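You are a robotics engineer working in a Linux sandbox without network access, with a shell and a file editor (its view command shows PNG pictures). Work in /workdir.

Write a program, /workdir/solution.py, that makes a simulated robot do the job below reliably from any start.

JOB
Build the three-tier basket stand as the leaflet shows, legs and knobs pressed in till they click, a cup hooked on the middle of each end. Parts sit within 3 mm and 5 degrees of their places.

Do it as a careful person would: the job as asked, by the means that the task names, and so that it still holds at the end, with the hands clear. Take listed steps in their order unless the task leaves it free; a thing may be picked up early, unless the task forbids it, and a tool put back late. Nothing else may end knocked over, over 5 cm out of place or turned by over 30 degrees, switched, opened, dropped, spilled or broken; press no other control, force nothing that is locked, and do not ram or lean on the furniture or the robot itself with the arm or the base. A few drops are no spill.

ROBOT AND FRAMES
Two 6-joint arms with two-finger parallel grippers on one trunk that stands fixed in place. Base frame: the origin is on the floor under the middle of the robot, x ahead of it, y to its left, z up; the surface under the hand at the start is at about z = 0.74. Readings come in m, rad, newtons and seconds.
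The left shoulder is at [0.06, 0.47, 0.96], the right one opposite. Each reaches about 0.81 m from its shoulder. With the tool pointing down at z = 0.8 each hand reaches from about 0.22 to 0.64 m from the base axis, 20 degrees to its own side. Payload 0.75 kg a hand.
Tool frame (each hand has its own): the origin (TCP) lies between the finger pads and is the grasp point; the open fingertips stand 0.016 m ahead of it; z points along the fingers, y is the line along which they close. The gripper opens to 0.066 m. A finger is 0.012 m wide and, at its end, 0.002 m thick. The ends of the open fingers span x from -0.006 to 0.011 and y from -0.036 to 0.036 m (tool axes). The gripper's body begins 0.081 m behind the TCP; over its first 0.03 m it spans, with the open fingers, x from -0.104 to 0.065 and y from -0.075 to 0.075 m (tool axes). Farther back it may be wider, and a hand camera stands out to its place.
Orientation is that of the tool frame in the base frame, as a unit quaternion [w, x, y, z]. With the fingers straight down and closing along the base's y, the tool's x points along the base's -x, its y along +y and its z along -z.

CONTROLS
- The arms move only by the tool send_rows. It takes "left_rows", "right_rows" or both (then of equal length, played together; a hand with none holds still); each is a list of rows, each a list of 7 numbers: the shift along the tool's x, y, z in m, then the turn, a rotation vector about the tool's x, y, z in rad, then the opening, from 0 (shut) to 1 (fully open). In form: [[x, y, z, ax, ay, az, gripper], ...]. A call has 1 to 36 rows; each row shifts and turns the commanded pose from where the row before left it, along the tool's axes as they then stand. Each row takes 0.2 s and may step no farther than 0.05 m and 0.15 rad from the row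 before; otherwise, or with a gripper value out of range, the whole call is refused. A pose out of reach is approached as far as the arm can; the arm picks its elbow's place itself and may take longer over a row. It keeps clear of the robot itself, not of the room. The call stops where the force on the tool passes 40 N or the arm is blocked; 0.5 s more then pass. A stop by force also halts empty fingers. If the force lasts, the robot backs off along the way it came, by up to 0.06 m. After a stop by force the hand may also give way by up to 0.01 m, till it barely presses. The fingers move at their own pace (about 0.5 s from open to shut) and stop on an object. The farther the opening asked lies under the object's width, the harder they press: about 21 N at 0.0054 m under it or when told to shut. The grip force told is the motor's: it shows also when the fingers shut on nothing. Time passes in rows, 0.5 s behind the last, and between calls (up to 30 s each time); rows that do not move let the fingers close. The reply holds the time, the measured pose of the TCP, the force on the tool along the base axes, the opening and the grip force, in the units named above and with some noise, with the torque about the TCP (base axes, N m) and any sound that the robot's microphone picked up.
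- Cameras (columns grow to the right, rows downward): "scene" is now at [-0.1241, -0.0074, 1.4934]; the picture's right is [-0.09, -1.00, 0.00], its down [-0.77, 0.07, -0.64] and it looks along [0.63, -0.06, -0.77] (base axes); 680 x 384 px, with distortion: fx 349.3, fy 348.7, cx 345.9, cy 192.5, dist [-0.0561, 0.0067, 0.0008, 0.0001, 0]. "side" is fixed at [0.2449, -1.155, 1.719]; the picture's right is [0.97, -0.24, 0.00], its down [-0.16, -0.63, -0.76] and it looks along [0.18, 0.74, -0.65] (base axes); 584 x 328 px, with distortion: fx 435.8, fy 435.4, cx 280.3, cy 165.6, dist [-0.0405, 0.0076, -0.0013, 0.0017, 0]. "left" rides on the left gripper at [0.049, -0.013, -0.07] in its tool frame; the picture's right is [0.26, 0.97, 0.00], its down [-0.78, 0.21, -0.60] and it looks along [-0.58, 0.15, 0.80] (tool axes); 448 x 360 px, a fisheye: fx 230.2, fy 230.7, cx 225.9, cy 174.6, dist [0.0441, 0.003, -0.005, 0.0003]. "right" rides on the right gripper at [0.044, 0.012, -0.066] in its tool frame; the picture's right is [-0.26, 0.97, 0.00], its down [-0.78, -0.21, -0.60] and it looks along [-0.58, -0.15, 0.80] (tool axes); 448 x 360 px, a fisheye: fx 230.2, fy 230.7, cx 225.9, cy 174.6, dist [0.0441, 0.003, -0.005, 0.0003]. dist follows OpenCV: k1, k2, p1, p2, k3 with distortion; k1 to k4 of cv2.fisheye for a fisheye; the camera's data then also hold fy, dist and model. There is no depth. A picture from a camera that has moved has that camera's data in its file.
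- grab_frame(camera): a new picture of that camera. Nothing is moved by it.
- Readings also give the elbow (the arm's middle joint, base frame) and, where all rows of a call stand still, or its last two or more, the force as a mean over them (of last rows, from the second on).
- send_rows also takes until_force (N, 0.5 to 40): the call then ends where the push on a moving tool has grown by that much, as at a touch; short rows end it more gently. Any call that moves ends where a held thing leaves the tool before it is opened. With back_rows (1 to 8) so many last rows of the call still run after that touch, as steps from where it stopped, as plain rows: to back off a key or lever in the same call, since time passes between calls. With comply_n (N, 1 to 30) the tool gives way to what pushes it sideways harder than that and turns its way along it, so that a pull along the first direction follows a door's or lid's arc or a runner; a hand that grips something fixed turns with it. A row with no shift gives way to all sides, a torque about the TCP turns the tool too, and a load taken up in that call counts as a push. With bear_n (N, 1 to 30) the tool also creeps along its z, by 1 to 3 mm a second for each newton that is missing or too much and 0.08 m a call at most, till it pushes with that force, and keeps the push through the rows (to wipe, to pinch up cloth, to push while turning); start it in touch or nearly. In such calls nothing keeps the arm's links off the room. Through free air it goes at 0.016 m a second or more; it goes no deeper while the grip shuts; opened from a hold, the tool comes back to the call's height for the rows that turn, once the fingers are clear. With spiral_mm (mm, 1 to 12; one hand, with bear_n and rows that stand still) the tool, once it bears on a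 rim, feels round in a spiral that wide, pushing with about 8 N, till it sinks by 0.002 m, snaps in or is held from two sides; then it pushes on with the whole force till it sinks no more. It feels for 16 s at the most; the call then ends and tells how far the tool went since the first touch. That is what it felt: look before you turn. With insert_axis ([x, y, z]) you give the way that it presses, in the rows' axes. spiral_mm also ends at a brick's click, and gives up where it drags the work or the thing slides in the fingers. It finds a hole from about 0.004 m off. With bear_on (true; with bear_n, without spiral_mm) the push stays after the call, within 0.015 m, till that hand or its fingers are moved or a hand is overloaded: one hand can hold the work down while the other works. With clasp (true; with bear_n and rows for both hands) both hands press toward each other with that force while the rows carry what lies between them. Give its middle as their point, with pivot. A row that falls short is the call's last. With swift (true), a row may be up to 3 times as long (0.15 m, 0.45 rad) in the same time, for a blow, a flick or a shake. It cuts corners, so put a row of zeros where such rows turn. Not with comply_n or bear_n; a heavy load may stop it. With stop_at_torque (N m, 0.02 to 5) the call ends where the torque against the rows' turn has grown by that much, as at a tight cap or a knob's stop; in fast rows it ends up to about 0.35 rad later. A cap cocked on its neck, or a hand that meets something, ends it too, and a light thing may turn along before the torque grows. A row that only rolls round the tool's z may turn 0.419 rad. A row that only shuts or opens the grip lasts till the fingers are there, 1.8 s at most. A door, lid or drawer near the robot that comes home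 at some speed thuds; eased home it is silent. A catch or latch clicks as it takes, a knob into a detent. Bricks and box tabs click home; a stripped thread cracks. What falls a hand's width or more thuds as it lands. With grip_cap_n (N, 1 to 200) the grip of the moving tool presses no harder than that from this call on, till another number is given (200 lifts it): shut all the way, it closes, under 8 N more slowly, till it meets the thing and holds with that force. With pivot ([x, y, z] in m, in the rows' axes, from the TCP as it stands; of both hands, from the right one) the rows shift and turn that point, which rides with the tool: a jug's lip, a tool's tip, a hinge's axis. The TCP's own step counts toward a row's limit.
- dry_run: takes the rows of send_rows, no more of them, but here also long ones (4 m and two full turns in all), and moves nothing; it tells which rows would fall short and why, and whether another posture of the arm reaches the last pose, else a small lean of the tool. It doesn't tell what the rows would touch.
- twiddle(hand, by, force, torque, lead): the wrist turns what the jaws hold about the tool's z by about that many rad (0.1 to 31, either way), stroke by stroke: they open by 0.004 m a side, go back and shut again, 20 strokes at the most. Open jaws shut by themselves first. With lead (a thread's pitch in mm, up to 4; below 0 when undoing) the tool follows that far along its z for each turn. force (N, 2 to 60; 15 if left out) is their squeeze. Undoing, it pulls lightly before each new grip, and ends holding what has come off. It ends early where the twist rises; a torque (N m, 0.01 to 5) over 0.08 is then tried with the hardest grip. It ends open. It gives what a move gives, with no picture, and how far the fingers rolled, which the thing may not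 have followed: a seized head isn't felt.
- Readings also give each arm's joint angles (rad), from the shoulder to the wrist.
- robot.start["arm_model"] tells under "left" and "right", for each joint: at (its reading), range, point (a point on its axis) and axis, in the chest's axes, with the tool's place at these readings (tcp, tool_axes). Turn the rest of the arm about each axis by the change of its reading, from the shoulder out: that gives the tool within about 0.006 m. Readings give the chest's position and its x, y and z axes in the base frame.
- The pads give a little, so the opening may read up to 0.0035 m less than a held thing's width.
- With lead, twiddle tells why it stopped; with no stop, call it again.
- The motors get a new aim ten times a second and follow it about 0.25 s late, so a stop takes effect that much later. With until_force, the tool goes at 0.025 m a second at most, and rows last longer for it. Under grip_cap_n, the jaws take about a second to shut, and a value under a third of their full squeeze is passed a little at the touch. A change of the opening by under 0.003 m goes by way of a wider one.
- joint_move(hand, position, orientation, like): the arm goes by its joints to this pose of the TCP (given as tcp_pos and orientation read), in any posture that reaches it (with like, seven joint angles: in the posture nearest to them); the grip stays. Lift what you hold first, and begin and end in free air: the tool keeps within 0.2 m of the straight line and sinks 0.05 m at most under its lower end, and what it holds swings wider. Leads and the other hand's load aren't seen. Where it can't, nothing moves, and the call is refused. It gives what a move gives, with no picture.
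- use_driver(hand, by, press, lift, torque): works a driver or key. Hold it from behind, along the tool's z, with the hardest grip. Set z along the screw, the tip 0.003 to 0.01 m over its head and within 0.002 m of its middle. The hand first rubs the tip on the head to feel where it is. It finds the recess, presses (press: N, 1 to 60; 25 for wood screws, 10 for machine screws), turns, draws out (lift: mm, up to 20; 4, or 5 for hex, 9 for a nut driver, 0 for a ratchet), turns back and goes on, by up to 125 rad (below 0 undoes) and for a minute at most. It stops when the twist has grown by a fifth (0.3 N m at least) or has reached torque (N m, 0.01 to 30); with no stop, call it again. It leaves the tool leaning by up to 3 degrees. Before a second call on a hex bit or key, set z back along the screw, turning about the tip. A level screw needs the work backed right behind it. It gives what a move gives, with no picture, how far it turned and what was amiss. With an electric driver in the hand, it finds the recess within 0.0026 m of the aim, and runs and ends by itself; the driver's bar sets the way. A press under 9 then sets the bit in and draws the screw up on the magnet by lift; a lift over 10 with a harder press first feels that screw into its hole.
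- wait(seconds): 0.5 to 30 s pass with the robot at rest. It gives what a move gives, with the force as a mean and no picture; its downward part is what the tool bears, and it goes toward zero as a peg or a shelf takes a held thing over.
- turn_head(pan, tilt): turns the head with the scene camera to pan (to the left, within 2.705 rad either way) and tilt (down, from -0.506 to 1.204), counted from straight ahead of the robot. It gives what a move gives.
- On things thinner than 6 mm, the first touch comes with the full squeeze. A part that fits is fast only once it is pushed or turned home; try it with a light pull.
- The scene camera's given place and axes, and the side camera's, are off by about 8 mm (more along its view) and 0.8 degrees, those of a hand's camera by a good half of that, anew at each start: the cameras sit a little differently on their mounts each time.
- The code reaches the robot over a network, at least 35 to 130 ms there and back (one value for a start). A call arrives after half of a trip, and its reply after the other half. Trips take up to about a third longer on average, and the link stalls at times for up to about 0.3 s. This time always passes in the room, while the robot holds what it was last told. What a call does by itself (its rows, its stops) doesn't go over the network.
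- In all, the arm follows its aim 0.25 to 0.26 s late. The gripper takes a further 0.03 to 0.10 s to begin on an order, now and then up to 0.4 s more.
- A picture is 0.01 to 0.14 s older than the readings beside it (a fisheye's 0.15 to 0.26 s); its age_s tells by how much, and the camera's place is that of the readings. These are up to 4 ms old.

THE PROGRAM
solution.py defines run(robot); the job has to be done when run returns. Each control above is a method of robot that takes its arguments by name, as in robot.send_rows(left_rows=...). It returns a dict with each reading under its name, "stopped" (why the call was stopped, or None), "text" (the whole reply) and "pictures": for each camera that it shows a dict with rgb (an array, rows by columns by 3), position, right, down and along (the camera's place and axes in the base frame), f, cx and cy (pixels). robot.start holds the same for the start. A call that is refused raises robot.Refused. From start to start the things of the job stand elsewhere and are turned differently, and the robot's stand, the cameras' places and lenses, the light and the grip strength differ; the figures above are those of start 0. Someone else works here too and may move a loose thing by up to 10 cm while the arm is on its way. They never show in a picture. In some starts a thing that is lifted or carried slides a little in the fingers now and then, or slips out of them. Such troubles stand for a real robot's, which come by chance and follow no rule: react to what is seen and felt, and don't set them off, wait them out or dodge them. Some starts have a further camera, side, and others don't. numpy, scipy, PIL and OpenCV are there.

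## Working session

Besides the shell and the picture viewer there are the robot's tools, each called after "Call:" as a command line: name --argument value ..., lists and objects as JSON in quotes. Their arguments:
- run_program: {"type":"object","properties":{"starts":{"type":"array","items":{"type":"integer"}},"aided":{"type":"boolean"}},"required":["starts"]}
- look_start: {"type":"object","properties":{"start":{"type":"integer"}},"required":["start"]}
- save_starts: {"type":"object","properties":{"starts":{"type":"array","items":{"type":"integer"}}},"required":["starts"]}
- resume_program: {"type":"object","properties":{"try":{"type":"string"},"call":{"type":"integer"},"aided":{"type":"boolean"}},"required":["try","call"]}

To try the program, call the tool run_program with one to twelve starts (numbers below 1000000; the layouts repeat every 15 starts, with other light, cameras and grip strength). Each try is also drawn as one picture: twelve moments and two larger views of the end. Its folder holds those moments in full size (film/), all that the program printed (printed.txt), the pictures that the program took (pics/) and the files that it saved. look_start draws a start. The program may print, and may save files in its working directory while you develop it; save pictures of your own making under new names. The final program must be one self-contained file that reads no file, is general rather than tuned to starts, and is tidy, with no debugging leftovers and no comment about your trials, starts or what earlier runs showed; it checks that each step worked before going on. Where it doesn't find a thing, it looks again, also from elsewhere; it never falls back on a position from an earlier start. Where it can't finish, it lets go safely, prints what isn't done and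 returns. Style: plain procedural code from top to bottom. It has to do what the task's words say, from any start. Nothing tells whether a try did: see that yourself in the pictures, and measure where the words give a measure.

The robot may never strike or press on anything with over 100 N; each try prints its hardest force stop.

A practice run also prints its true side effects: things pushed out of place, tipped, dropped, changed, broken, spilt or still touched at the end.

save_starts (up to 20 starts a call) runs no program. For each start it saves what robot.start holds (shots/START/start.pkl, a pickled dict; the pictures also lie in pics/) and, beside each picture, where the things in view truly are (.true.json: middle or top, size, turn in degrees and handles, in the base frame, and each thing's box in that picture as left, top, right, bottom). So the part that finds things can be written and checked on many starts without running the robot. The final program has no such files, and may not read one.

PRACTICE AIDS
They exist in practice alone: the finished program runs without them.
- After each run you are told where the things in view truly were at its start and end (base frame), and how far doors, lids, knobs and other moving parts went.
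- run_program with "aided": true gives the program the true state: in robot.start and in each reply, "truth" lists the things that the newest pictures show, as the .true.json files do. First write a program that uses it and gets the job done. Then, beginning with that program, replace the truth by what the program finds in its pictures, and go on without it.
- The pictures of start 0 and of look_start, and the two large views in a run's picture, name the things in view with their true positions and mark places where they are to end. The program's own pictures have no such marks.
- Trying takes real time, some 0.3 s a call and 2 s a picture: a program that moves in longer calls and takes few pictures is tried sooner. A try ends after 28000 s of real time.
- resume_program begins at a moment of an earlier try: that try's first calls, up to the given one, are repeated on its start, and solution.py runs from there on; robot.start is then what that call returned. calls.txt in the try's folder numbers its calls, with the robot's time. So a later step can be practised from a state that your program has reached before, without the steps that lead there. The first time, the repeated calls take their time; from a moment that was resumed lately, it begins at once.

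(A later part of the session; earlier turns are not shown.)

```bash
cd /workdir; cat src/a_geometry.py src/b_arm.py
```

```text
"""Builds the three-tier basket stand: legs, yellow basket, legs, green basket, knobs, cups."""
import itertools
from types import SimpleNamespace

import cv2
import numpy as np
from scipy.optimize import linear_sum_assignment
from scipy.spatial import ConvexHull
from scipy.spatial.transform import Rotation

# ---------------------------------------------------------------- geometry

EX, EY, EZ = np.eye(3)


class GiveUp(Exception):
    """A step can't be done."""


class Setback(Exception):
    """A step went wrong and may be tried again."""


def rot(v):
    return cv2.Rodrigues(np.asarray(v, float))[0]


def rot_y(a):
    c, s = np.cos(a), np.sin(a)
    return np.array([[c, 0, s], [0, 1, 0], [-s, 0, c]])


def rot_z(a):
    c, s = np.cos(a), np.sin(a)
    return np.array([[c, -s, 0], [s, c, 0], [0, 0, 1]])


def frame(R=np.eye(3), p=(0, 0, 0)):
    M = np.eye(4)
    M[:3, :3], M[:3, 3] = R, p
    return M


def inv(M):
    return frame(M[:3, :3].T, -M[:3, :3].T @ M[:3, 3])


def app(M, P):
    return np.asarray(P) @ M[:3, :3].T + M[:3, 3]


def moved(M, v):
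    return frame(M[:3, :3], M[:3, 3] + v)


def shift(x):
    """The frame of six numbers: a step and a rotation vector."""
    return frame(rot(x[3:6]), x[:3])


def gap(M):
    return np.r_[M[:3, 3], Rotation.from_matrix(M[:3, :3]).as_rotvec()]


def apart(A, B):
    return np.linalg.norm(A[:3, 3] - B[:3, 3])


def unit(v):
    return v / (np.linalg.norm(v, axis=-1, keepdims=True) + 1e-12)


def heading(v):
    return np.arctan2(v[1], v[0])


def level(M):
    return frame(rot_z(heading(M[:3, 0])), M[:3, 3])


def lean(M):
    return np.arccos(np.clip(M[2, 2], -1, 1))


def pointing(azimuth, tilt, roll=0.0):
    """Tool axes with the fingers tilted from straight down toward the azimuth."""
    return rot_z(azimuth) @ rot_y(np.pi - tilt) @ rot_z(roll)


def fit(f, x, loose, rounds=6, soft=2.5):
    """Robust least squares. f gives residuals in sigmas, loose the sigmas of x about zero."""
    x = np.array(x, float)
    prior = np.diag(1 / np.asarray(loose, float) ** 2)
    for _ in range(rounds):
        r = f(x)
        J = np.array([(f(x + e) - r) / 1e-6 for e in np.eye(len(x)) * 1e-6]).T
        w = 1 / (1 + (r / soft) ** 2)
        H = J.T @ (J * w[:, None]) + prior
        x -= np.linalg.solve(H, J.T @ (w * r) + prior @ x)
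    return x, np.linalg.inv(H), f(x)
# ---------------------------------------------------------------- arms

UPPER_ARM, ELBOW_BEND, FOREARM, HAND = np.hypot(0.3, 0.06), np.arctan2(0.06, 0.3), 0.3, 0.2
LOWEST = np.array([-1.9, -1.3, 0.47, -2.0, 0.22, -2.85])
HIGHEST = np.array([1.9, 1.17, 2.9, 2.0, 2.1, 2.85])
STIFFNESS = np.array([86.0, 265.0, 240.0, 21.0, 78.0, 21.0])
FULL_OPENING = 0.066

robot = None
arms = {}
heard = set()


def chain(arm, q):
    """The tool's frame, and a point on each joint's axis and the axes, at joint angles q."""
    s = arm.side
    waist = rot_z(s * q[0])
    elbow = arm.shoulder + waist @ rot_y(q[1] + ELBOW_BEND)[:, 2] * UPPER_ARM
    fore = waist @ rot_y(q[1] + q[2])
    wrist = elbow + fore[:, 2] * FOREARM
    rolled = fore @ rot_z(s * q[3])
    R = rolled @ rot_y(q[4]) @ rot_z(s * q[5])
    return (frame(R, wrist + R[:, 2] * HAND),
            np.array([arm.shoulder, arm.shoulder, elbow, wrist, wrist, wrist]),
            np.array([s * EZ, waist[:, 1], waist[:, 1], s * fore[:, 2], rolled[:, 1], s * R[:, 2]]))


def fk(arm, q):
    return chain(arm, q)[0]


def ik(arm, M):
    d = M[:3, 3] - M[:3, 2] * HAND - arm.shoulder
    span = min(np.linalg.norm(d), UPPER_ARM + FOREARM - 1e-5)
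    azimuth, slope = heading(d), np.arctan2(np.hypot(d[0], d[1]), d[2])
    a = np.arccos((UPPER_ARM ** 2 + span ** 2 - FOREARM ** 2) / (2 * UPPER_ARM * span))
    b = np.arccos((FOREARM ** 2 + span ** 2 - UPPER_ARM ** 2) / (2 * FOREARM * span))
    W = (rot_z(azimuth) @ rot_y(slope + b)).T @ M[:3, :3]
    roll, pitch = heading(W[:, 2]), lean(W)
    spin = heading(((rot_z(roll) @ rot_y(pitch)).T @ W)[:, 0])
    s = arm.side
    return np.array([s * azimuth, slope - a - ELBOW_BEND, a + b + ELBOW_BEND, s * roll, pitch, s * spin])


def jacobian(arm, q):
    M, points, axes = chain(arm, q)
    return np.vstack([np.cross(axes, M[:3, 3] - points).T, axes.T])


def weight(arm, q):
    """The torque of the arm's own weight on each joint, in N m."""
    M, points, axes = chain(arm, q)
    places = [(1.8, points[2], 2), (1.0, points[3], 3), (0.8, points[3] + 0.1 * M[:3, 2], 6)]
    return sum(9.8 * mass * (np.arange(6) < joints) * (axes[:, 1] * (p - points)[:, 0] - axes[:, 0] * (p - points)[:, 1])
               for mass, p, joints in places)


def misreading(arm, q):
    """By how much the true joint angles exceed the read ones."""
    return arm.offset + arm.flex * weight(arm, q)


def true_pose(arm, q=None):
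    q = arm.q if q is None else q
    return fk(arm, q + misreading(arm, q))


def readings(arm, M):
    """The joint readings at which the tool truly has the pose M."""
    q = ik(arm, M)
    return q - misreading(arm, q - arm.offset)


def reachable(arm, M):
    q = ik(arm, M)
    return np.all((q > LOWEST) & (q < HIGHEST))


def read_pose(reply, hand):
    w, x, y, z = reply[hand + "_orientation"]
    return frame(Rotation.from_quat([x, y, z, w]).as_matrix(), reply[hand + "_tcp_pos"])


def listen(reply):
    heard.update(sound for sound in ("snap", "thud") if sound in str(reply.get("heard")))
    return reply


def note(reply):
    """Takes over the readings of a reply."""
    for arm in arms.values():
        arm.q = ik(arm, read_pose(reply, arm.name))
        arm.force = np.array(reply[arm.name + "_force"])
        arm.opening = reply[arm.name + "_opening"]
    return listen(reply)


def play(arm, q):
    """The middle and the half width of the band within which a joint rests off its command."""
    load = weight(arm, q)
    return (arm.droop - load * [0, 0.00178, 0.0016, 0.009, 0.013, 0],
            arm.drag + [0.004, 0.0035, 0.003, 0.0015, 0.001, 0.003] + np.abs(load) * [0, 0.00075, 0.0005, 0, 0, 0])


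def command_for(arm, q, step):
    """The command under which each joint, moving the way of the step, is at q in spite of its friction."""
    middle, band = play(arm, q)
    return q + middle + band * np.clip(step / 0.0015, -1, 1)


def learn_play(arm, step):
    """Corrects the joints' bands by where a step through free air has ended."""
    middle, band = play(arm, arm.q)
    off, moving = arm.command - arm.q - middle, np.abs(step) > 0.002
    error = off - np.where(moving, band * np.sign(step), np.clip(off, -band, band))
    arm.droop = arm.droop + 0.5 * error
    if np.abs(step).max() < 0.06:
        arm.drag = np.clip(arm.drag + 0.1 * moving * np.sign(step) * error, -0.001, 0.005)


def reset_command(arm):
    """Gives the arm a known command, about where it stands."""
    arm.command = arm.q + play(arm, arm.q)[0]
    M = fk(arm, arm.command)
    x, y, z, w = Rotation.from_matrix(M[:3, :3]).as_quat()
    try:
        note(robot.joint_move(hand=arm.name, position=M[:3, 3].tolist(), orientation=[w, x, y, z],
                              like=np.insert(arm.command, 2, 0).tolist()))
    except robot.Refused:
        arm.command = arm.q


def rows_through(arm, commands, speed):
    """Rows that lead through joint commands, easing in and out; speed in m a second."""
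    points = np.array([arm.command] + list(commands))
    fine = np.vstack([np.linspace(a, b, 12, endpoint=False) for a, b in zip(points, points[1:])] + [points[-1:]])
    poses = [fk(arm, q) for q in fine]
    steps = np.array([gap(inv(a) @ b) for a, b in zip(poses, poses[1:])])
    length = np.r_[0, np.cumsum(np.maximum.reduce([np.linalg.norm(steps[:, :3], axis=1), np.full(len(steps), 1e-7),
                                                   np.linalg.norm(steps[:, 3:], axis=1) / 3,
                                                   np.abs(np.diff(fine, axis=0)).max(axis=1) / 4]))]
    count = int(np.ceil(length[-1] / (0.2 * speed)))
    pace = np.r_[0.3, 0.7, np.ones(count - 1), 0.6, 0.25] if count > 2 else np.ones(count)
    at = np.r_[0, np.cumsum(pace)] / pace.sum() * length[-1]
    rows, M = [], poses[0]
    for q in np.array([np.interp(at[1:], length, column) for column in fine.T]).T:
        row = gap(inv(M) @ fk(arm, q)).round(4)
        rows.append(row.tolist() + [arm.grip])
        M = M @ shift(row)
    return rows


def send(arm, commands, speed=0.2):
    """Leads the command through the joint angles."""
    rows = rows_through(arm, commands, speed) + [[0.0] * 6 + [arm.grip]]
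    for first in range(0, len(rows), 36):
        reply = note(robot.send_rows(**{arm.name + "_rows": rows[first:first + 36]}))
        if reply["stopped"]:
            reset_command(arm)
            raise Setback("the %s arm was stopped: %s" % (arm.name, reply["stopped"]))
    arm.command = np.array(commands[-1])
    if apart(fk(arm, arm.q), fk(arm, arm.command)) > 0.06 or np.abs(arm.q - arm.command).max() > 0.3:
        reset_command(arm)
        raise Setback("the %s arm has strayed from its way" % arm.name)


def follow(arm, path, speed=0.2, free=True):
    """Moves along joint angles, taking up each joint's play wherever it turns back."""
    path = [arm.q] + list(path)
    send(arm, [command_for(arm, q, b - a) for a, b in zip(path, path[1:]) for q in (a, b)], speed)
    log("move", arm, path, speed, free)
    if free:
        learn_play(arm, arm.q - path[-2])


def line(arm, goal):
    """Joint angles along the straight way of the tool to a true pose."""
    start = true_pose(arm)
    x = gap(inv(start) @ goal)
    count = 1 + int(np.linalg.norm(x[:3]) / 0.025 + np.linalg.norm(x[3:]) / 0.2)
    return [readings(arm, start @ shift(x * k / count)) for k in range(1, count + 1)]


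def slide(arm, goal, speed=0.05, free=True):
    follow(arm, line(arm, goal), speed, free)


def line_up(arm, goal, back, point, within=0.001):
    """Comes to a true pose in ever shorter steps from behind, till a point of the tool is on its line."""
    for distance in (0.005, 0.0015, 0.0003, -0.0007, -0.0015):
        slide(arm, moved(goal, distance * back))
        off = np.linalg.norm(np.cross(app(true_pose(arm), point) - app(goal, point), back))
        log("lineup", arm, app(true_pose(arm), point) - app(goal, point) - distance * back)
        if distance < 0.002 and off < within:
            break


def trim(arm, goal, along):
    """Takes out the tool's error along one direction."""
    for _ in range(3):
        off = (goal - true_pose(arm))[:3, 3] @ along
        log("lineup", arm, -off * along)
        if abs(off) < 0.0006:
            break
        slide(arm, moved(true_pose(arm), off * along), free=False)


def advance(arm, goal, step=0.0045, lag=0.0045):
    """Feels its way straight to a true pose. False if something holds the hand back."""
    start = true_pose(arm)
    x, way = gap(inv(start) @ goal), unit((goal - start)[:3, 3])
    count = 1 + int(np.linalg.norm(x[:3]) / step)
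    for k in range(1, count + 1):
        M, before = start @ shift(x * k / count), arm.q
        slide(arm, M, 0.04, free=False)
        behind = (M - true_pose(arm))[:3, 3] @ way
        log("advance", arm, (true_pose(arm) - M)[:3, 3])
        if behind > lag:
            return False
        if behind < lag / 2:
            learn_play(arm, arm.q - before)
    return True


def pushing(arm, q, step, force):
    """The command under which the tool, coming to q by the step, pushes with a force."""
    return command_for(arm, q, step) + force @ jacobian(arm, q)[:3] / STIFFNESS


def press(arm, q, force):
    """Bears straight down with so many newtons on what the hand touches at the joint angles q."""
    sinking = np.linalg.lstsq(jacobian(arm, q), [0, 0, -0.002, 0, 0, 0], rcond=None)[0]
    send(arm, [pushing(arm, q, sinking, -force * EZ)], 0.03)


def stir(arm, M, radius, force):
    """Circles round a true pose while bearing down, so that a peg on a rim finds its hole."""
    inward = unit((arm.shoulder - M[:3, 3]) * [1, 1, 0])
    steps = [radius * rot_z(k * np.pi / 3) @ inward for k in range(7)] + [np.zeros(3)]
    path = [arm.q] + [readings(arm, moved(M, step)) for step in steps]
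    send(arm, [pushing(arm, b, b - a, 200 * step - force * EZ) for a, b, step in zip(path, path[1:], steps)], 0.03)
    log("stir", arm, (true_pose(arm) - M)[:3, 3])


def sink(arm, goal, force):
    """Lowers the hand to a true pose, circling with a light force where it sticks. False if it stays stuck."""
    for radius in (0.002, 0.003, 0.004):
        if advance(arm, goal, 0.0032, 0.0035) or "snap" in heard:
            return True
        stir(arm, moved(goal, (true_pose(arm) - goal)[2, 3] * EZ), radius, force)
    return advance(arm, goal, 0.0032, 0.0035) or "snap" in heard


def relax(arm):
    send(arm, [arm.q + play(arm, arm.q)[0]], 0.04)


def set_grip(arm, opening):
    grip = float(np.clip(opening / FULL_OPENING, 0, 1))
    if grip != arm.grip:
        arm.grip = grip
        note(robot.send_rows(**{arm.name + "_rows": [[0.0] * 6 + [grip]] * 3}))


def other(arm):
    return arms["left" if arm.name == "right" else "right"]


def camera_frame(picture):
    u, _, vt = np.linalg.svd(np.array([picture["right"], picture["down"], picture["along"]], float).T)
    return frame(u @ vt, picture["position"])


def begin(the_robot):
    global robot
    robot = the_robot
    start = robot.start
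    for name, side in (("left", -1), ("right", 1)):
        mount = inv(read_pose(start, name)) @ camera_frame(start["pictures"][name])
        arms[name] = SimpleNamespace(
            name=name, side=side, grip=1.0, held=None, offset=np.zeros(6), flex=np.zeros(6), droop=np.zeros(6),
            drag=np.zeros(6), shoulder=np.add(start["arm_model"][name]["point"][1], start["chest position"]),
            stated_mount=mount, mount=mount, lens=start["pictures"][name])
    note(start)
    for arm in arms.values():
        reset_command(arm)
```

```bash
cd /workdir; cat src/c_vision.py src/d_calib.py
```

```text
# ---------------------------------------------------------------- pictures

def project(lens, P):
    x, y, z = np.moveaxis(np.asarray(P, float), -1, 0)
    k = lens["dist"]
    if lens["model"] == "fisheye":
        r = np.hypot(x, y) + 1e-12
        t = np.arctan2(r, z)
        t2 = t * t
        s = t * (1 + t2 * (k[0] + t2 * (k[1] + t2 * (k[2] + t2 * k[3])))) / r
        u, v = x * s, y * s
    else:
        a, b = x / z, y / z
        r2 = a * a + b * b
        s = 1 + r2 * (k[0] + r2 * (k[1] + r2 * k[4]))
        u = a * s + 2 * k[2] * a * b + k[3] * (r2 + 2 * a * a)
        v = b * s + k[2] * (r2 + 2 * b * b) + 2 * k[3] * a * b
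    return np.stack([lens["f"] * u + lens["cx"], lens["fy"] * v + lens["cy"]], -1)


def rays(lens, uv):
    """Unit directions of pixels, in the camera's axes."""
    want = (np.asarray(uv, float) - [lens["cx"], lens["cy"]]) / [lens["f"], lens["fy"]]
    flat = want.copy()
    for _ in range(12):
        r = np.linalg.norm(flat, axis=-1, keepdims=True) + 1e-12
        if lens["model"] == "fisheye":
            D = np.concatenate([flat / r * np.sin(r), np.cos(r)], -1)
        else:
            D = np.concatenate([flat, np.ones_like(r)], -1)
        flat += want - (project(lens, D) - [lens["cx"], lens["cy"]]) / [lens["f"], lens["fy"]]
    return unit(D)


def pixels(image, uv):
    """The image's values at fractional pixels."""
    flat = np.asarray(uv, np.float32).reshape(-1, 2)
    grid = np.pad(flat, ((0, -len(flat) % 256), (0, 0))).reshape(-1, 256, 2)
    out = cv2.remap(image, grid, None, cv2.INTER_LINEAR, borderMode=cv2.BORDER_REPLICATE)
    return out.reshape((-1,) + image.shape[2:])[:len(flat)].reshape(np.shape(uv)[:-1] + image.shape[2:])


def in_picture(picture, P, margin=6):
    uv = project(picture, P)
    height, width = picture["rgb"].shape[:2]
    return (P[..., 2] > 0.01) & np.all((uv > margin) & (uv < [width - margin, height - margin]), -1)


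def paint(picture, colour):
    """How strongly each pixel has a part's colour."""
    r, g, b = np.moveaxis(picture["rgb"].astype(np.float32), 2, 0)
    return np.maximum(0, {"pink": np.minimum(r - g, 2.6 * (b - g) + 12), "yellow": np.minimum(r, g) - 1.55 * b,
                          "green": g - np.maximum(r, b), "blue": b - np.maximum(r, g)}[colour])


def grab(camera):
    return listen(robot.grab_frame(camera=camera))["pictures"][camera]


def snap(arm):
    """A picture of the hand's camera, with the joint readings that belong to it."""
    picture = dict(grab(arm.name))
    picture.update(hand=arm.name, q=ik(arm, camera_frame(picture) @ inv(arm.stated_mount)), opening=arm.opening)
    return picture


def eye(picture):
    """Where a picture was truly taken from."""
    if "eye" in picture:
        return picture["eye"]
    if "hand" not in picture:
        return camera_frame(picture)
    arm = arms[picture["hand"]]
    return true_pose(arm, picture["q"]) @ arm.mount


def edge_normals(lens, M, P, D):
    """Pixels of edge points P that run along D, and the normals of the edges there."""
    uv = project(lens, app(M, P))
    along = unit(project(lens, app(M, P + D * 1e-4)) - uv)
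    return uv, np.stack([-along[..., 1], along[..., 0]], -1)


def parabola_top(a, b, c):
    return np.clip(0.5 * (a - c) / (a - 2 * b + c - 1e-9), -1, 1)


def steepest(image, uv, n, reach):
    """How far along n the image rises most, and by how much."""
    s = np.arange(-reach - 1.5, reach + 1.6, 0.5)
    A = pixels(image, uv[:, None] + s[:, None] * n[:, None])
    rise = (A[:, 4:] - A[:, :-4] + A[:, 3:-1] - A[:, 1:-3]) / 3
    m, i = np.arange(len(uv)), rise[:, 1:-1].argmax(1) + 1
    return s[2:-2][i] + 0.5 * parabola_top(rise[m, i - 1], rise[m, i], rise[m, i + 1]), rise[m, i]


# ---------------------------------------------------------------- seeing baskets

RIM = 0.035
HALF = np.array([0.1005, 0.0705])
TUBES = np.array([[a * 0.091, b * 0.061, RIM] for a in (-1, 1) for b in (-1, 1)])
GRID, GRID_PITCH, GRID_HEIGHT = np.array([13, 10]), np.array([0.012263, 0.013026]), 0.0044
WALL = np.array([0.0986, 0.0686])
SLOT_ROWS = [(s * WALL[0] * EX + 0.0177 * EZ + np.outer(np.arange(8) - 3.5, 0.01102 * EY), EY) for s in (-1, 1)] + \
            [(s * WALL[1] * EY + 0.0177 * EZ + np.outer(np.arange(13) - 6, 0.01137 * EX), EX) for s in (-1, 1)]
PATCH_STEP = 0.0006


def patch_grid(w, h):
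    return np.meshgrid(np.arange(-w, w + 1) * PATCH_STEP, np.arange(-h, h + 1) * PATCH_STEP)


def stencil(w, h, distance):
    image = np.clip(distance(*patch_grid(w, h)) / PATCH_STEP + 0.5, 0, 1)
    return cv2.GaussianBlur(image.astype(np.float32), (0, 0), 1.1)


HOLE_STENCIL = stencil(10, 10, lambda x, y: np.maximum(abs(x), abs(y)) - 0.0031)
SLOT_STENCIL = stencil(9, 22, lambda x, y: np.maximum(abs(x) - 0.0027, abs(y) - 0.009))
TUBE_STENCIL = stencil(15, 15, lambda x, y: np.hypot(x, y) - 0.006)
TUBE_MASK = (np.hypot(*patch_grid(15, 15)) < 0.0085).astype(np.float32)


def floor_holes(extra=0):
    cells = np.mgrid[-extra:GRID[0] + extra, -extra:GRID[1] + extra].reshape(2, -1).T
    return cells, np.c_[(cells - (GRID - 1) / 2) * GRID_PITCH, np.full(len(cells), GRID_HEIGHT)]


def match(picture, image, M, centres, e1, e2, template, reach, mask=None, slant=0.3):
    """Seeks a flat mark near each centre; gives the numbers of those found and their pixels."""
    view = unit(inv(M)[:3, 3] - centres)
    tried = np.flatnonzero(in_picture(picture, app(M, centres)) & (abs(view @ np.cross(e1, e2)) > slant))
    if not len(tried):
        return tried, np.zeros((0, 2))
    x, y = patch_grid(template.shape[1] // 2 + reach, template.shape[0] // 2 + reach)
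    spread = (x[..., None] * e1 + y[..., None] * e2) @ M[:3, :3].T
    patches = pixels(image, project(picture, app(M, centres[tried])[:, None, None] + spread))
    score = cv2.matchTemplate(patches.reshape(-1, x.shape[1]), template, cv2.TM_CCOEFF_NORMED, mask=mask)
    k = 2 * reach + 1
    score = np.pad(np.nan_to_num(score, posinf=0, neginf=0), ((0, template.shape[0] - 1), (0, 0)))
    score = score.reshape(len(tried), -1, k)[:, :k]
    m = np.arange(len(tried))
    j, i = np.unravel_index(score.reshape(len(tried), -1).argmax(1), (k, k))
    good = (np.minimum(i, j) > 0) & (np.maximum(i, j) < k - 1) & (score[m, j, i] > 0.72) & (patches.std((1, 2)) > 2.5)
    m, i, j = m[good], i[good], j[good]
    a = i - reach + parabola_top(score[m, j, i - 1], score[m, j, i], score[m, j, i + 1])
    b = j - reach + parabola_top(score[m, j - 1, i], score[m, j, i], score[m, j + 1, i])
    found = centres[tried[m]] + PATCH_STEP * (a[:, None] * e1 + b[:, None] * e2)
    return tried[m], project(picture, app(M, found))


def basket_marks(picture, image, M, reach):
    """Floor holes (kind 0), tube mouths (1) and wall slots (2): places, pixels and kinds."""
    sets = [(floor_holes()[1], EX, EY, HOLE_STENCIL, reach, None, 0.3), (TUBES, EX, EY, TUBE_STENCIL, reach + 1, TUBE_MASK, 0.3)]
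    sets += [(centres, along, EZ, SLOT_STENCIL, reach, None, 0.5) for centres, along in SLOT_ROWS]
    found = [match(picture, image, M, *s) for s in sets]
    return (np.vstack([s[0][i] for s, (i, _) in zip(sets, found)]), np.vstack([uv for _, uv in found]),
            np.concatenate([np.full(len(i), min(n, 2)) for n, (i, _) in enumerate(found)]))


def pose_from_marks(picture, M, P, uv, sigma, soft=2.5, loose=(0.03,) * 3 + (0.1,) * 3):
    x, cov, r = fit(lambda x: ((project(picture, app(M @ shift(x), P)) - uv) / sigma).ravel(), np.zeros(6), loose, soft=soft)
    return M @ shift(x), cov, np.hypot(*r.reshape(-1, 2).T) < 3


def lock_on(picture, image, M):
    """From a rough pose: grows a match of the floor's grid, then finds where the grid begins."""
    cells, holes = floor_holes(4)
    seeds = []
    for phase in itertools.product((0, 0.5), repeat=2):
        trial = M @ frame(p=[*(phase * GRID_PITCH), 0])
        found = holes[match(picture, image, trial, holes, EX, EY, HOLE_STENCIL, 7)[0]]
        if len(found) >= 8:
            company = (np.linalg.norm(found[:, None] - found, axis=2) < 0.02).sum(1)
            merit = company - 10 * np.linalg.norm(found - found.mean(0), axis=1)
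            seeds.append((merit.max(), trial, found[merit.argmax()]))
    if not seeds:
        return None
    _, M, seed = max(seeds, key=lambda s: s[0])
    for radius in (0.02, 0.035, 0.06, 0.2):
        near = np.flatnonzero(np.linalg.norm(holes - seed, axis=1) < radius)
        i, uv = match(picture, image, M, holes[near], EX, EY, HOLE_STENCIL, 7 if radius < 0.05 else 5)
        if len(i) < 4:
            return None
        M, _, good = pose_from_marks(picture, M, holes[near[i]], uv, 0.35, soft=7)
    got = cells[near[i[good]]]
    shifts = np.mgrid[-4:5, -4:5].reshape(2, -1).T
    votes = np.array([np.all((got >= d) & (got < d + GRID), 1).sum() for d in shifts])
    trials = []
    for d, vote in zip(shifts, votes):
        if vote >= votes.max() - 2:
            trial = M @ frame(p=[*(d * GRID_PITCH), 0])
            kind = basket_marks(picture, image, trial, 3)[2]
            trials.append((vote + 6 * (kind == 1).sum() + 0.5 * (kind == 2).sum() - 0.01 * d @ d, trial))
    return max(trials, key=lambda t: t[0])[1]


def see_basket(picture, colour, guess):
    """A basket's pose in the camera's frame, from a guess of its pose in the room; or None."""
    image = paint(picture, colour)
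    M = lock_on(picture, image, inv(eye(picture)) @ guess)
    if M is None:
        return None
    for reach in (5, 3):
        P, uv, kind = basket_marks(picture, image, M, reach)
        if len(P) < 10:
            return None
        M, cov, good = pose_from_marks(picture, M, P, uv, np.array([0.35, 0.3, 0.8])[kind, None])
    count = [int((good & (kind == k)).sum()) for k in range(3)]
    return SimpleNamespace(picture=picture, colour=colour, pose=M, cov=cov, count=count, surprise=apart(eye(picture) @ M, guess))
# ---------------------------------------------------------------- calibration

FINGER_OUTLINE = np.array([[0.01405, 0.04446, -0.012], [0.00883, 0.03342, 0.01368],
                           [-0.00108, 0.033, 0.01273], [-0.01778, 0.03749, -0.035]])
TABLE_HEIGHT, MAT_THICKNESS = 0.74, 0.009


def finger_edges():
    points, directions = [], []
    for s in (-1, 1):
        corners = FINGER_OUTLINE * [1, s, 1]
        for a, b, n in zip(corners, corners[1:], (8, 4, 14)):
            points.append(np.linspace(a, b, n + 2)[1:-1])
            directions.append(np.tile(s * unit(b - a), (n, 1)))
    return np.vstack(points), np.vstack(directions)


def find_mount(arm, pictures):
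    """Finds where the camera sits on the hand, from the outline of the open fingers."""
    image = np.mean([p["rgb"].mean(2) for p in pictures], 0).astype(np.float32)
    P, D = finger_edges()
    stated = arm.stated_mount
    n = edge_normals(arm.lens, inv(stated), P, D)[1]
    steps = np.mgrid[-28:29:1.5, -20:21:1.5, -28:29:1.5].reshape(3, -1).T / 1000
    uv = project(arm.lens, app(inv(stated), P[::2] - steps[:, None]))
    dark = np.clip(1.6 - cv2.GaussianBlur(image, (0, 0), 1) / (0.45 * np.percentile(image, 70)), 0, 1)
    step = steps[(pixels(dark, uv - 3 * n[::2]) - pixels(dark, uv + 3 * n[::2])).sum(1).argmax()]
    x = np.r_[step, 0, 0, 0]

    def mount(x):
        return frame(stated[:3, :3] @ rot(x[3:]), stated[:3, 3] + x[:3])

    for reach in (7, 4, 2, 2):
        uv, n = edge_normals(arm.lens, inv(mount(x)), P, D)
        edge = uv + n * steepest(image, uv, n, reach)[0][:, None]
        x, cov, r = fit(lambda x: ((project(arm.lens, app(inv(mount(x)), P)) - edge) * n).sum(1) / (0.2 * reach),
                        x, [0.015] * 3 + [0.005] * 3)
    arm.mount = arm.finger_mount = mount(x)
    return np.median(np.abs(r)) < 1.5


def calibrate(sightings):
    """Fits the joints' misreadings, the cameras' mounts and the baskets' places to all sightings."""
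    names = sorted({s.colour for s in sightings})
    first = {name: level(baskets[name].pose) for name in names}
    seen = []
    for s in sightings:
        arm, q = arms[s.picture["hand"]], s.picture["q"]
        noise = 2 * s.cov + np.diag([0.0004] * 3 + [0.0025] * 3) ** 2
        seen.append((arm, q, weight(arm, q), s, np.linalg.cholesky(np.linalg.inv(noise)).T))

    def unpack(x):
        for k, arm in enumerate(arms.values()):
            y = x[18 * k:18 * k + 18]
            arm.offset, arm.flex, arm.mount = y[:6], y[6:12], arm.finger_mount @ shift(y[12:])
        for k, name in enumerate(names):
            dx, dy, turn = x[37 + 3 * k:40 + 3 * k]
            baskets[name].pose = frame(first[name][:3, :3] @ rot_z(turn),
                                       [*(first[name][:2, 3] + [dx, dy]), TABLE_HEIGHT + MAT_THICKNESS + x[36]])

    def residuals(x):
        unpack(x)
        return np.concatenate([scale @ gap(inv(fk(arm, q + arm.offset + arm.flex * load) @ arm.mount @ s.pose)
                                           @ baskets[s.colour].pose) for arm, q, load, s, scale in seen])

    loose = ([0.03, 0.015, 0.015, 0.05, 0.03, 0.05] + [1e-6, 0.0005, 0.0005, 0.005, 0.005, 1e-6]
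             + [0.0004, 0.0004, 0.0008] + [0.004] * 3) * 2 + [0.004] + [0.05, 0.05, 0.3] * len(names)
    x = fit(residuals, np.zeros(len(loose)), loose, rounds=3, soft=60)[0]
    x, _, r = fit(residuals, x, loose, rounds=4)
    unpack(x)
    return np.linalg.norm(r.reshape(-1, 6), axis=1)
```

```bash
cd /workdir; cat src/e_plan.py src/f_small.py
```

```text
# ---------------------------------------------------------------- the parts and the room

LEG_LENGTH, PEG_LENGTH, TIER = 0.086, 0.012, 0.095
CUP_HALF, CUP_HEIGHT, HOOK_REACH = np.array([0.0175, 0.025]), 0.045, 0.0255
BOUNDS = {"leg": ([-0.01, -0.01, 0], [0.01, 0.01, LEG_LENGTH]), "knob": ([-0.01, -0.01, 0], [0.01, 0.01, 0.03]),
          "cup": ([-CUP_HALF[0], -CUP_HALF[1], 0], [HOOK_REACH, CUP_HALF[1], CUP_HEIGHT]),
          "basket": ([*-HALF, 0], [*HALF, RIM]), "holder": ([-0.012, -0.012, 0], [0.012, 0.012, 0.013])}

parts = []
baskets = {}
scenery = []

MAP_STEP = 0.003
MAP = np.stack(np.meshgrid(np.arange(0.16, 0.86, MAP_STEP), np.arange(-0.74, 0.74, MAP_STEP), indexing="ij"), -1)
bench = SimpleNamespace(top=TABLE_HEIGHT + MAT_THICKNESS, table=None, mat=np.ones(MAP.shape[:2], bool))


def map_cell(P):
    cell = np.clip(np.round((P[..., :2] - MAP[0, 0]) / MAP_STEP).astype(int), 0, np.subtract(MAP.shape[:2], 1))
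    return cell[..., 0], cell[..., 1]


def ground(P):
    """The height of the mat or the table under places."""
    return bench.top - MAT_THICKNESS * ~bench.mat[map_cell(P)]


def floor_under(P):
    """The height of what lies open from above at places: the table, the mat or a basket's floor."""
    height = ground(P)
    for M in (b.pose for b in baskets.values() if b.pose is not None):
        inside = (np.abs((P[..., :2] - M[:2, 3]) @ M[:2, :2]) < WALL).all(-1)
        height = np.where(inside, np.maximum(height, M[2, 3] + GRID_HEIGHT), height)
    return height


def lattice(low, high, step):
    axes = [np.linspace(a, b, 1 + int(np.ceil((b - a) / step))) for a, b in zip(low, high)]
    return np.stack(np.meshgrid(*axes), -1).reshape(-1, 3)


def balls(centres, radius):
    return np.c_[centres, np.full(len(centres), radius)]


def open_box(half, height, step):
    P = lattice([*-half, 0.002], [*half, height - 0.002], step)
    return balls(P[(P[:, 2] < 0.003) | np.any(np.abs(P[:, :2]) > half - 1e-4, axis=1)], 0.002)


BALLS = {"leg": balls(lattice([0, 0, 0.008], [0, 0, 0.078], 0.008), 0.009),
         "knob": balls(lattice([0, 0, 0.008], [0, 0, 0.021], 0.008), 0.01),
         "cup": np.vstack([open_box(CUP_HALF - 0.002, CUP_HEIGHT, 0.01),
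                           balls(lattice([0.023, -0.01, 0.03], [0.023, 0.01, 0.042], 0.007), 0.003)]),
         "basket": np.vstack([open_box(WALL, RIM, 0.011), balls(TUBES - 0.007 * EZ, 0.008)]),
         "holder": balls(lattice([-0.005, -0.005, 0.008], [0.005, 0.005, 0.008], 0.01), 0.0055)}


DECK_FRONT, DECK_TOP = 0.185, 0.84
ROBOT_BODY = np.vstack([balls(lattice([DECK_FRONT - 0.03, -0.55, DECK_TOP - 0.03], [DECK_FRONT - 0.03, 0.55, DECK_TOP - 0.03], 0.02), 0.03),
                        balls([[0.06, -0.47, 0.89], [0.06, 0.47, 0.89]], 0.13)])


def new_part(kind, pose, colour=None):
    part = SimpleNamespace(kind=kind, pose=pose, colour=colour, name=(colour + " " if colour else "") + kind, fitted=False)
    parts.append(part)
    return part


def placed(shape, pose):
    return np.c_[app(pose, shape[:, :3]), shape[:, 3]]


def known(*without):
    """The parts that are in no hand and whose places are known."""
    left_out = list(without) + [arm.held for arm in arms.values()]
    return [p for p in parts if p.pose is not None and not any(p is x for x in left_out)]


def obstacles(*without):
    """Balls that cover what stands in the room."""
    return np.vstack([ROBOT_BODY] + scenery + [placed(BALLS[p.kind], p.pose) for p in known(*without)])


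def box(low, high):
    """The six planes of a box; a point's height over the highest is its distance."""
    return np.c_[np.vstack([np.eye(3), -np.eye(3)]), np.r_[np.negative(high), low]]


def box_corners(low, high):
    return np.array(list(itertools.product(*zip(low, high))), float)


def finger(opening, s):
    planes = np.array([[1, 0, 0.2, -0.0122], [-1, 0, 0.35, -0.0067], [0, s, 0.42, -0.0082 - opening / 2],
                       [0, -s, 0, opening / 2], [0, 0, 1, -0.015], [0, 0, -1, -0.081]])
    return planes / np.linalg.norm(planes[:, :3], axis=1, keepdims=True)


HAND_BOXES = [([-0.104, -0.075, -0.125], [0.065, 0.075, -0.081]), ([0.03, -0.025, -0.081], [0.06, 0.025, -0.06]),
              ([-0.045, -0.045, -0.24], [0.045, 0.045, -0.125])]
HAND_PLANES = [box(*b) for b in HAND_BOXES]
HAND_CORNERS = np.vstack([box_corners(*b) for b in HAND_BOXES])
BODY_MARGIN = 0.004
CUP_BOXES = [([*-CUP_HALF, 0], [*CUP_HALF, CUP_HEIGHT]), ([0, -0.014, 0.03], [HOOK_REACH, 0.014, CUP_HEIGHT])]


def clearance(M, opening, room, load=None):
    """How far the hand at a true pose stays from the room; load is a held part and its pose in the tool."""
    P = app(inv(M), room[:, :3])
    near = np.abs(P + [0, 0, 0.06]).max(1) - room[:, 3] < (0.21 if load is None or load[0].kind != "basket" else 0.33)
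    P, radius = np.c_[P[near], np.ones(near.sum())], room[near, 3]
    shapes = [finger(opening, 1), finger(opening, -1)] + [p + [0, 0, 0, -BODY_MARGIN] for p in HAND_PLANES]
    corners = [HAND_CORNERS, box_corners([-0.002, -opening / 2, 0.015], [0.01, opening / 2, 0.015])]
    if load is not None:
        shapes += [box(*bounds) @ inv(load[1]) for bounds in (CUP_BOXES if load[0].kind == "cup" else [BOUNDS[load[0].kind]])]
        corners.append(app(load[1], box_corners(*BOUNDS[load[0].kind])))
    corners = app(M, np.vstack(corners))
    heights = corners[:, 2] - np.where(corners[:, 0] < DECK_FRONT, DECK_TOP, ground(corners))
    return ((np.array(shapes) @ P.T).max(1) - radius).min(initial=heights.min())


def arm_balls(arm, M):
    """Balls that cover an arm whose tool has the true pose M."""
    points = chain(arm, ik(arm, M))[1]
    return np.vstack([balls(np.linspace(points[2], points[3], 7), 0.05), balls(np.linspace(points[3], M[:3, 3], 6), 0.05),
                      balls(app(M, HAND_CORNERS[:8] * [0.7, 0.7, 1]), 0.04)])


def surroundings(arm):
    """Balls that cover the room and the other arm with its load."""
    partner, M = other(arm), true_pose(other(arm))
    load = [] if partner.held is None else [placed(BALLS[partner.held.kind], M @ partner.in_hand)]
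    return np.vstack([obstacles(), arm_balls(partner, M)] + load)


def load_of(arm):
    return None if arm.held is None else (arm.held, arm.in_hand)


# ---------------------------------------------------------------- planning

PAD, FINGERTIP, NAIL = np.array([0.003, 0, 0]), np.array([0.004, 0, 0.0095]), np.array([0.004, 0, 0.011])


def hold(point, azimuth, tilt, width, opening, cost, at=PAD):
    """A grasp: the tool's pose in the part's frame, the width held, and the opening with which to come and go."""
    R = pointing(azimuth, tilt)
    return SimpleNamespace(pose=frame(R, point - R @ at), at=at, width=width, opening=opening, cost=cost, rough=False)


def rough_hold(azimuth, tilt):
    """A grasp askew of a lying knob, good only for carrying it into the open."""
    askew = abs(np.sin(azimuth))
    grasp = hold(np.array([0.0197 - 0.0047 * askew ** 3, 0, 0.001]), azimuth, tilt, 0.02 + 0.01 * askew, 0.032 + 0.012 * askew,
                 1 + 0.5 * abs(np.sin(2 * azimuth)), NAIL)
    grasp.pose, grasp.rough = frame(rot_y(-np.pi / 2)) @ grasp.pose, True
    return grasp


ACROSS, ALONG = (-np.pi / 2, np.pi / 2), (0, np.pi)
GRASPS = {
    "leg": [hold(0.052 * EZ, 0, t, 0.016, 0.034, abs(t - 0.5)) for t in np.arange(0.2, 1.11, 0.1)]
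    + [hold(0.052 * EZ, 0, t, 0.016, 0.03, 1.5, NAIL) for t in np.arange(0.8, 1.61, 0.1)],
    "knob": [hold(0.0197 * EZ, 0, t, 0.02, 0.038, 0.5 * abs(t - 0.4), FINGERTIP) for t in np.arange(0, 1.61, 0.1)]
    + [hold(0.0197 * EZ, 0, t, 0.02, 0.034, 1.2, FINGERTIP) for t in (-1.5, -1.3, -1.1, -0.9, -0.7)]
    + [rough_hold(a, t) for a in np.arange(16) * np.pi / 8 for t in (0, 0.35, 0.65, 0.8, 0.95)],
    "basket": [hold([x, s * WALL[1], 0.027], a, t, 0.0027, 0.026, 6 * abs(x) + 0.3 * t)
               for x in (-0.05, -0.025, 0, 0.025, 0.05) for s in (-1, 1) for a in ALONG for t in (0, 0.2, 0.4, 0.6)]
    + [hold([s * WALL[0], y, 0.027], a, t, 0.0027, 0.026, 0.3 + 6 * abs(y) + 0.3 * t)
       for y in (-0.02, 0, 0.02) for s in (-1, 1) for a in ACROSS for t in (0, 0.2, 0.4, 0.6)],
    "cup": [hold([-0.004 * t * np.cos(a), 0, 0.033], a, t, 0.05, 0.066, 0.3 * t) for a in ALONG for t in (0, 0.2, 0.4, 0.6, 0.8, 0.95, 1.1)]
    + [hold([0.004, -0.006 * t * np.sin(a), 0.036], a, t, 0.043, 0.06, 0.3 + 0.3 * abs(t) + (t < 0), FINGERTIP)
       for a in ACROSS for t in (-0.7, -0.6, -0.5, 0, 0.2, 0.4, 0.5, 0.6, 0.7, 0.8, 0.95, 1.1)]
    + [hold([0, 0, 0.025], a, t, width, 0.066, 2, FINGERTIP) for azimuths, width in ((ALONG, 0.05), (ACROSS, 0.036))
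       for a in azimuths for t in (1.0, 1.3, 1.45, 1.6, 2.0, 2.4)],
}
SPINS = {"leg": 36, "knob": 36, "basket": 2, "cup": 1}


def strain(arm, M):
    """How awkward a true pose is for an arm; infinite if it is out of reach."""
    q = ik(arm, M)
    room = np.minimum(q - LOWEST, HIGHEST - q)
    if room.min() < 0:
        return np.inf
    return 0.25 * q[3] ** 2 + 0.03 * q[5] ** 2 + np.exp(-room / 0.12).sum()


def backed(M, distance):
    return moved(M, -distance * M[:3, 2])


def best_stance(arm, part, grasp, pose, room):
    """The cost and the part's pose, of all that look alike, at which a grasp is easiest."""
    count, best = SPINS[part.kind], (np.inf, None)
    if grasp.rough and lean(pose) < 0.5:
        return best
    alike = pose @ np.array([frame(rot_z(2 * np.pi * k / count)) for k in range(count)])
    tools = alike @ grasp.pose
    upright = np.flatnonzero((tools[:, 2, 2] < 0.1) & (abs(tools[:, 2, 1]) < 0.5))
    for cost, k in sorted((strain(arm, tools[k]) + 3 * abs(tools[k, 2, 1]), k) for k in upright):
        if cost >= best[0]:
            break
        M = tools[k]
        ways = [M, backed(M, 0.025), backed(M, 0.05), moved(M, 0.025 * EZ)]
        if clearance(M, grasp.opening, room) > 0.001:
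            free = min(clearance(W, grasp.opening, room) for W in ways)
            cost = max(strain(arm, W) for W in ways) + 3 * abs(M[2, 1]) + 3 * np.exp(-free / 0.003)
            if free > 0.001 and cost < best[0]:
                best = cost, alike[k]
    return best


def holds(part):
    """Each hand with each grasp of a part."""
    return [SimpleNamespace(arm=arm, grasp=grasp, cost=grasp.cost, stance=None) for arm in arms.values() for grasp in GRASPS[part.kind]]


def present_hold(arm):
    grasp = SimpleNamespace(pose=inv(arm.in_hand), opening=arm.grasp.opening, rough=arm.grasp.rough)
    return SimpleNamespace(arm=arm, grasp=grasp, cost=0, stance=None)


def serving(choices, part, pose, room):
    """Those of some holds that serve at a pose of the part too, the easiest first. Each keeps its first stance."""
    found = []
    for c in choices:
        cost, stance = best_stance(c.arm, part, c.grasp, pose, room)
        if stance is not None:
            found.append(SimpleNamespace(arm=c.arm, grasp=c.grasp, cost=c.cost + cost, stance=stance if c.stance is None else c.stance))
    return sorted(found, key=lambda c: c.cost)


def free_way(arm, path, room, ends, margin):
    """Whether a way keeps the margin from the room; less will do near ends that have less."""
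    for a, b in zip(path, path[1:]):
        for q in np.linspace(a, b, 2 + int(np.abs(b - a).max() / 0.035))[1:]:
            M = true_pose(arm, q)
            wanted = min(least + 0.25 * np.linalg.norm(M[:3, 3] - place) for place, least in ends)
            if clearance(M, arm.opening, room, load_of(arm)) < min(wanted, margin):
                return False
    return True


def plan_way(arm, goal):
    """Joint angles that lead through free air to the goal's, or None."""
    room, ends, detours = surroundings(arm), [], []
    for q in (arm.q, goal):
        M = true_pose(arm, q)
        ends.append((M[:3, 3], clearance(M, arm.opening, room, load_of(arm)) - 0.004))
        inward = unit((arm.shoulder - M[:3, 3]) * [1, 1, 0])
        stops = [moved(M, up * EZ + back * inward) for up in (0, 0.04, 0.09, 0.15, 0.23, 0.3) for back in (0, 0.05, 0.12, 0.2)]
        stops += [backed(M, 0.06), moved(backed(M, 0.06), 0.1 * EZ), frame(pointing(heading(-inward), 0.7), M[:3, 3] + 0.2 * EZ)]
        detours.append([q] + [readings(arm, stop) for stop in stops[1:] if reachable(arm, stop)])
    for margin in (0.022, 0.012, 0.005) if ends[1][1] > -0.004 else ():
        outs = [q for q in detours[0] if free_way(arm, [arm.q, q], room, ends, margin)]
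        ins = [q for q in detours[1] if free_way(arm, [q, goal], room, ends, margin)]
        paths = [[arm.q, a, b, goal] for a in outs for b in ins]
        for path in sorted(paths, key=lambda p: np.linalg.norm(np.diff(p, axis=0) * [1, 1, 1, 0.3, 0.5, 0.2], axis=1).sum()):
            if free_way(arm, path[1:3], room, ends, margin):
                return [b for a, b in zip(path, path[1:]) if np.any(a != b)]
    return None


def reach(arm, M):
    """Moves the tool round whatever is in the way to a true pose. False if there is no way."""
    goal = readings(arm, M)
    path = plan_way(arm, goal) if reachable(arm, M) else None
    if path is not None:
        follow(arm, path or [goal])
    return path is not None


def travel(arm, M):
    if not reach(arm, M):
        raise Setback("the %s hand finds no free way" % arm.name)


def park(arm):
    rest = frame(pointing(arm.side * 0.3, 0), [0.33, -arm.side * 0.45, 1.05])
    if apart(true_pose(arm), rest) > 0.03:
        travel(arm, rest)


def seat(basket, corner):
    """The pose of a leg or knob in a basket's tube."""
    return basket.pose @ frame(p=TUBES[corner] - PEG_LENGTH * EZ)


def empty_corners(basket):
    return [c for c in range(4) if all(apart(p.pose, seat(basket, c)) > 0.005 for p in parts if p.fitted)]


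def hanger(basket, end):
    """The pose of a cup that hangs on the middle of a basket's end."""
    return basket.pose @ frame(rot_z(np.pi * (end > 0)), [end * (HALF[0] + CUP_HALF[0] + 0.0005), 0, RIM - 0.0428])
# ---------------------------------------------------------------- seeing small parts

def lathe(*profile):
    a = np.arange(24) * np.pi / 12
    return np.vstack([np.c_[r * np.cos(a), r * np.sin(a), np.full(24, z)] for r, z in profile])


def rounded_box(half, radius, *heights):
    return np.array([[x * (half[0] - radius + radius * np.cos(a)), y * (half[1] - radius + radius * np.sin(a)), z]
                     for x in (-1, 1) for y in (-1, 1) for a in np.linspace(0, np.pi / 2, 4) for z in heights])


def solid(*clouds, hollow=None):
    """A shape made of convex pieces: their planes, and points on its edges with direction, length and both faces' normals."""
    planes, samples = [], []
    for cloud in clouds + (() if hollow is None else (hollow,)):
        hull = ConvexHull(cloud)
        if cloud is not hollow:
            planes.append(np.unique(hull.equations.round(6), axis=0))
        for f, g in ((f, g) for f, near in enumerate(hull.neighbors) for g in near if f < g):
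            a, b = cloud[np.intersect1d(hull.simplices[f], hull.simplices[g])]
            normals = hull.equations[[f, g], :3]
            if cloud is hollow:
                if min(a[2], b[2]) < cloud[:, 2].max() - 1e-6:
                    continue
                normals = [EZ, -EZ] if normals[0] @ normals[1] < 0.9999 else [EZ, EZ]
            if normals[0] @ normals[1] < 0.9999:
                count = int(np.ceil(np.linalg.norm(b - a) / 0.003))
                samples += [[a + (b - a) * (k + 0.5) / count, (b - a) / count, *normals] for k in range(count)]
    return SimpleNamespace(planes=planes, samples=np.array(samples))


SHAPES = {
    "leg": solid(lathe((0.003, 0), (0.0055, 0.0025), (0.0055, 0.012)), lathe((0.01, 0.012), (0.01, 0.014)),
                 lathe((0.008, 0.014), (0.008, 0.072)), lathe((0.0055, 0.072), (0.0055, 0.0835), (0.003, 0.086))),
    "knob": solid(lathe((0.0033, 0), (0.0056, 0.0025), (0.0056, 0.012)),
                  lathe((0.0097, 0.012), (0.0098, 0.024), (0.0076, 0.0285), (0.0045, 0.03))),
    "holder": solid(lathe((0.012, 0), (0.012, 0.013)), hollow=lathe((0.006, 0), (0.006, 0.013))),
    "cup": solid(rounded_box(CUP_HALF, 0.005, 0, 0.0428), box_corners([0.0155, -0.014, 0.0428], [HOOK_REACH, 0.014, CUP_HEIGHT]),
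                 box_corners([0.0235, -0.014, 0.03], [HOOK_REACH, 0.014, 0.0428]), hollow=rounded_box(CUP_HALF - 0.002, 0.003, 0, 0.0428)),
    "basket": solid(box_corners([*-HALF, 0], [*HALF, GRID_HEIGHT]),
                    *[box_corners([*(s * corner * HALF), 0], [*(s * HALF - 0.003 * s * (corner > 0)), RIM])
                      for s in (-1, 1) for corner in (np.array([1, -1]), np.array([-1, 1]))]),
}


def behind(planes, origin, P, slack=0.0003):
    """Whether a convex piece lies between the origin and each point."""
    start = (planes[:, :3] @ origin + planes[:, 3] + slack)[:, None]
    rise = planes[:, :3] @ (P - origin).T
    t = -start / np.where(np.abs(rise) < 1e-12, 1e-12, rise)
    return np.where(rise < 0, t, 0).max(0, initial=0) < np.where(rise >= 0, t, 1).min(0, initial=1)


def in_sight(picture, P, things):
    """Whether points are in a picture, and hidden neither by the fingers nor by the things."""
    E = eye(picture)
    seen = in_picture(picture, app(inv(E), P))
    screens = [(thing.pose, SHAPES[thing.kind].planes) for thing in things if thing.pose is not None]
    if "hand" in picture:
        screens.append((E @ inv(arms[picture["hand"]].mount), [finger(picture["opening"], s) for s in (-1, 1)]))
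    for M, pieces in screens:
        for planes in pieces:
            seen[seen] = ~behind(planes, app(inv(M), E[:3, 3]), app(inv(M), P[seen]))
    return seen


def outline(picture, kind, pose, things):
    """The visible points of a part's edges in its own frame, their steps along the edge, and which lie on its contour."""
    P, D, N1, N2 = np.moveaxis(SHAPES[kind].samples, 1, 0)
    camera = app(inv(pose), eye(picture)[:3, 3])
    a, b = ((camera - P) * N1).sum(1) > 0, ((camera - P) * N2).sum(1) > 0
    seen = (a != b) | (a & b & ((N1 * N2).sum(1) < 0.5))
    for planes in SHAPES[kind].planes:
        seen[seen] = ~behind(planes, camera, P[seen] + 0.0004 * unit(N1 + N2)[seen], slack=0)
    between = [t for t in things if t.pose is not None and np.linalg.norm(t.pose[:3, 3] - pose[:3, 3]) < 0.25]
    seen[seen] = in_sight(picture, app(pose, P[seen]), between)
    return P[seen], D[seen], (a != b)[seen]


def edge_fields(picture):
    """Adds to a picture its colour gradient's tensor, and the same as a direction with a strength up to one."""
    if "tensor" not in picture:
        image = cv2.GaussianBlur(np.log(picture["rgb"] + np.float32(25)), (0, 0), 0.8)
        tint = image - image.mean(2, keepdims=True)
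        gx, gy = (cv2.Sobel(image + tint, cv2.CV_32F, *d, scale=0.125) for d in ((1, 0), (0, 1)))
        xx, yy, xy = (gx * gx).sum(2), (gy * gy).sum(2), (gx * gy).sum(2)
        picture["tensor"] = np.dstack([xx - yy, 2 * xy])
        picture["grain"] = picture["tensor"] / (xx + yy + 0.03 ** 2)[..., None]
    return picture


def doubled(n):
    return np.stack([n[..., 0] ** 2 - n[..., 1] ** 2, 2 * n[..., 0] * n[..., 1]], -1)


def agreement(pictures, kind, poses, things):
    """How well the pictures' edges follow a part's at each of several poses near the first: about 0 for nothing, 1 at best."""
    total, length = np.zeros(len(poses)), 0.02
    for picture in pictures:
        P, D, contour = outline(picture, kind, poses[0], things)
        if len(P):
            M = inv(eye(picture)) @ np.array(poses)
            n = edge_normals(picture, M[0], P, D)[1]
            weights = np.linalg.norm(np.cross(D, unit(inv(M[0])[:3, 3] - P)), axis=1) * np.where(contour, 1, 0.5)
            uv = project(picture, P @ M[:, :3, :3].transpose(0, 2, 1) + M[:, None, :3, 3])
            total += (pixels(edge_fields(picture)["grain"], uv) * doubled(n)).sum(2) @ weights
            length += weights.sum()
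    return total / length


def nearest_edges(picture, uv, n, reach):
    """How far along n an edge lies from each pixel, and how clear it is."""
    s = np.arange(-reach - 0.5, reach + 0.6, 0.5)
    A = (pixels(edge_fields(picture)["tensor"], uv[:, None] + s[:, None] * n[:, None]) * doubled(n)[:, None]).sum(2)
    A = np.sqrt(np.maximum(A, 0))
    clear = A[:, 1:-1] / (A[:, 1:-1] + 0.03) * ((A[:, 1:-1] > A[:, :-2]) & (A[:, 1:-1] >= A[:, 2:]))
    m, i = np.arange(len(uv)), (clear / (1 + 0.5 * (s[1:-1] / reach) ** 2)).argmax(1) + 1
    return s[i] + 0.5 * parabola_top(A[m, i - 1], A[m, i], A[m, i + 1]), clear[m, i - 1]


def refine(pictures, kind, pose, things, loose, axes=None, reaches=(3, 2, 2)):
    """Draws a part's pose to the pictures' edges; loose tells how freely it may shift and turn along the axes."""
    axes = frame(p=app(pose, np.mean(BOUNDS[kind], 0))) if axes is None else axes
    x, base = np.zeros(6), inv(axes) @ pose
    for reach in reaches:
        matches = []
        for picture in pictures:
            P, D, contour = outline(picture, kind, axes @ shift(x) @ base, things)
            if len(P):
                M = inv(eye(picture)) @ axes
                uv, n = edge_normals(picture, M @ shift(x) @ base, P, D)
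                off, clear = nearest_edges(picture, uv, n, reach)
                scale = clear * np.sqrt(np.linalg.norm(D, axis=1) / 0.003) * np.where(contour, 1, 0.7) / (0.35 * reach)
                matches.append((picture, M, app(base, P), uv + n * off[:, None], n * scale[:, None]))
        if matches:
            x = fit(lambda x: np.concatenate([((project(picture, app(M @ shift(x), P)) - edge) * n).sum(1)
                                              for picture, M, P, edge, n in matches]), x, loose, rounds=2, soft=1.2)[0]
    return axes @ shift(x) @ base
```

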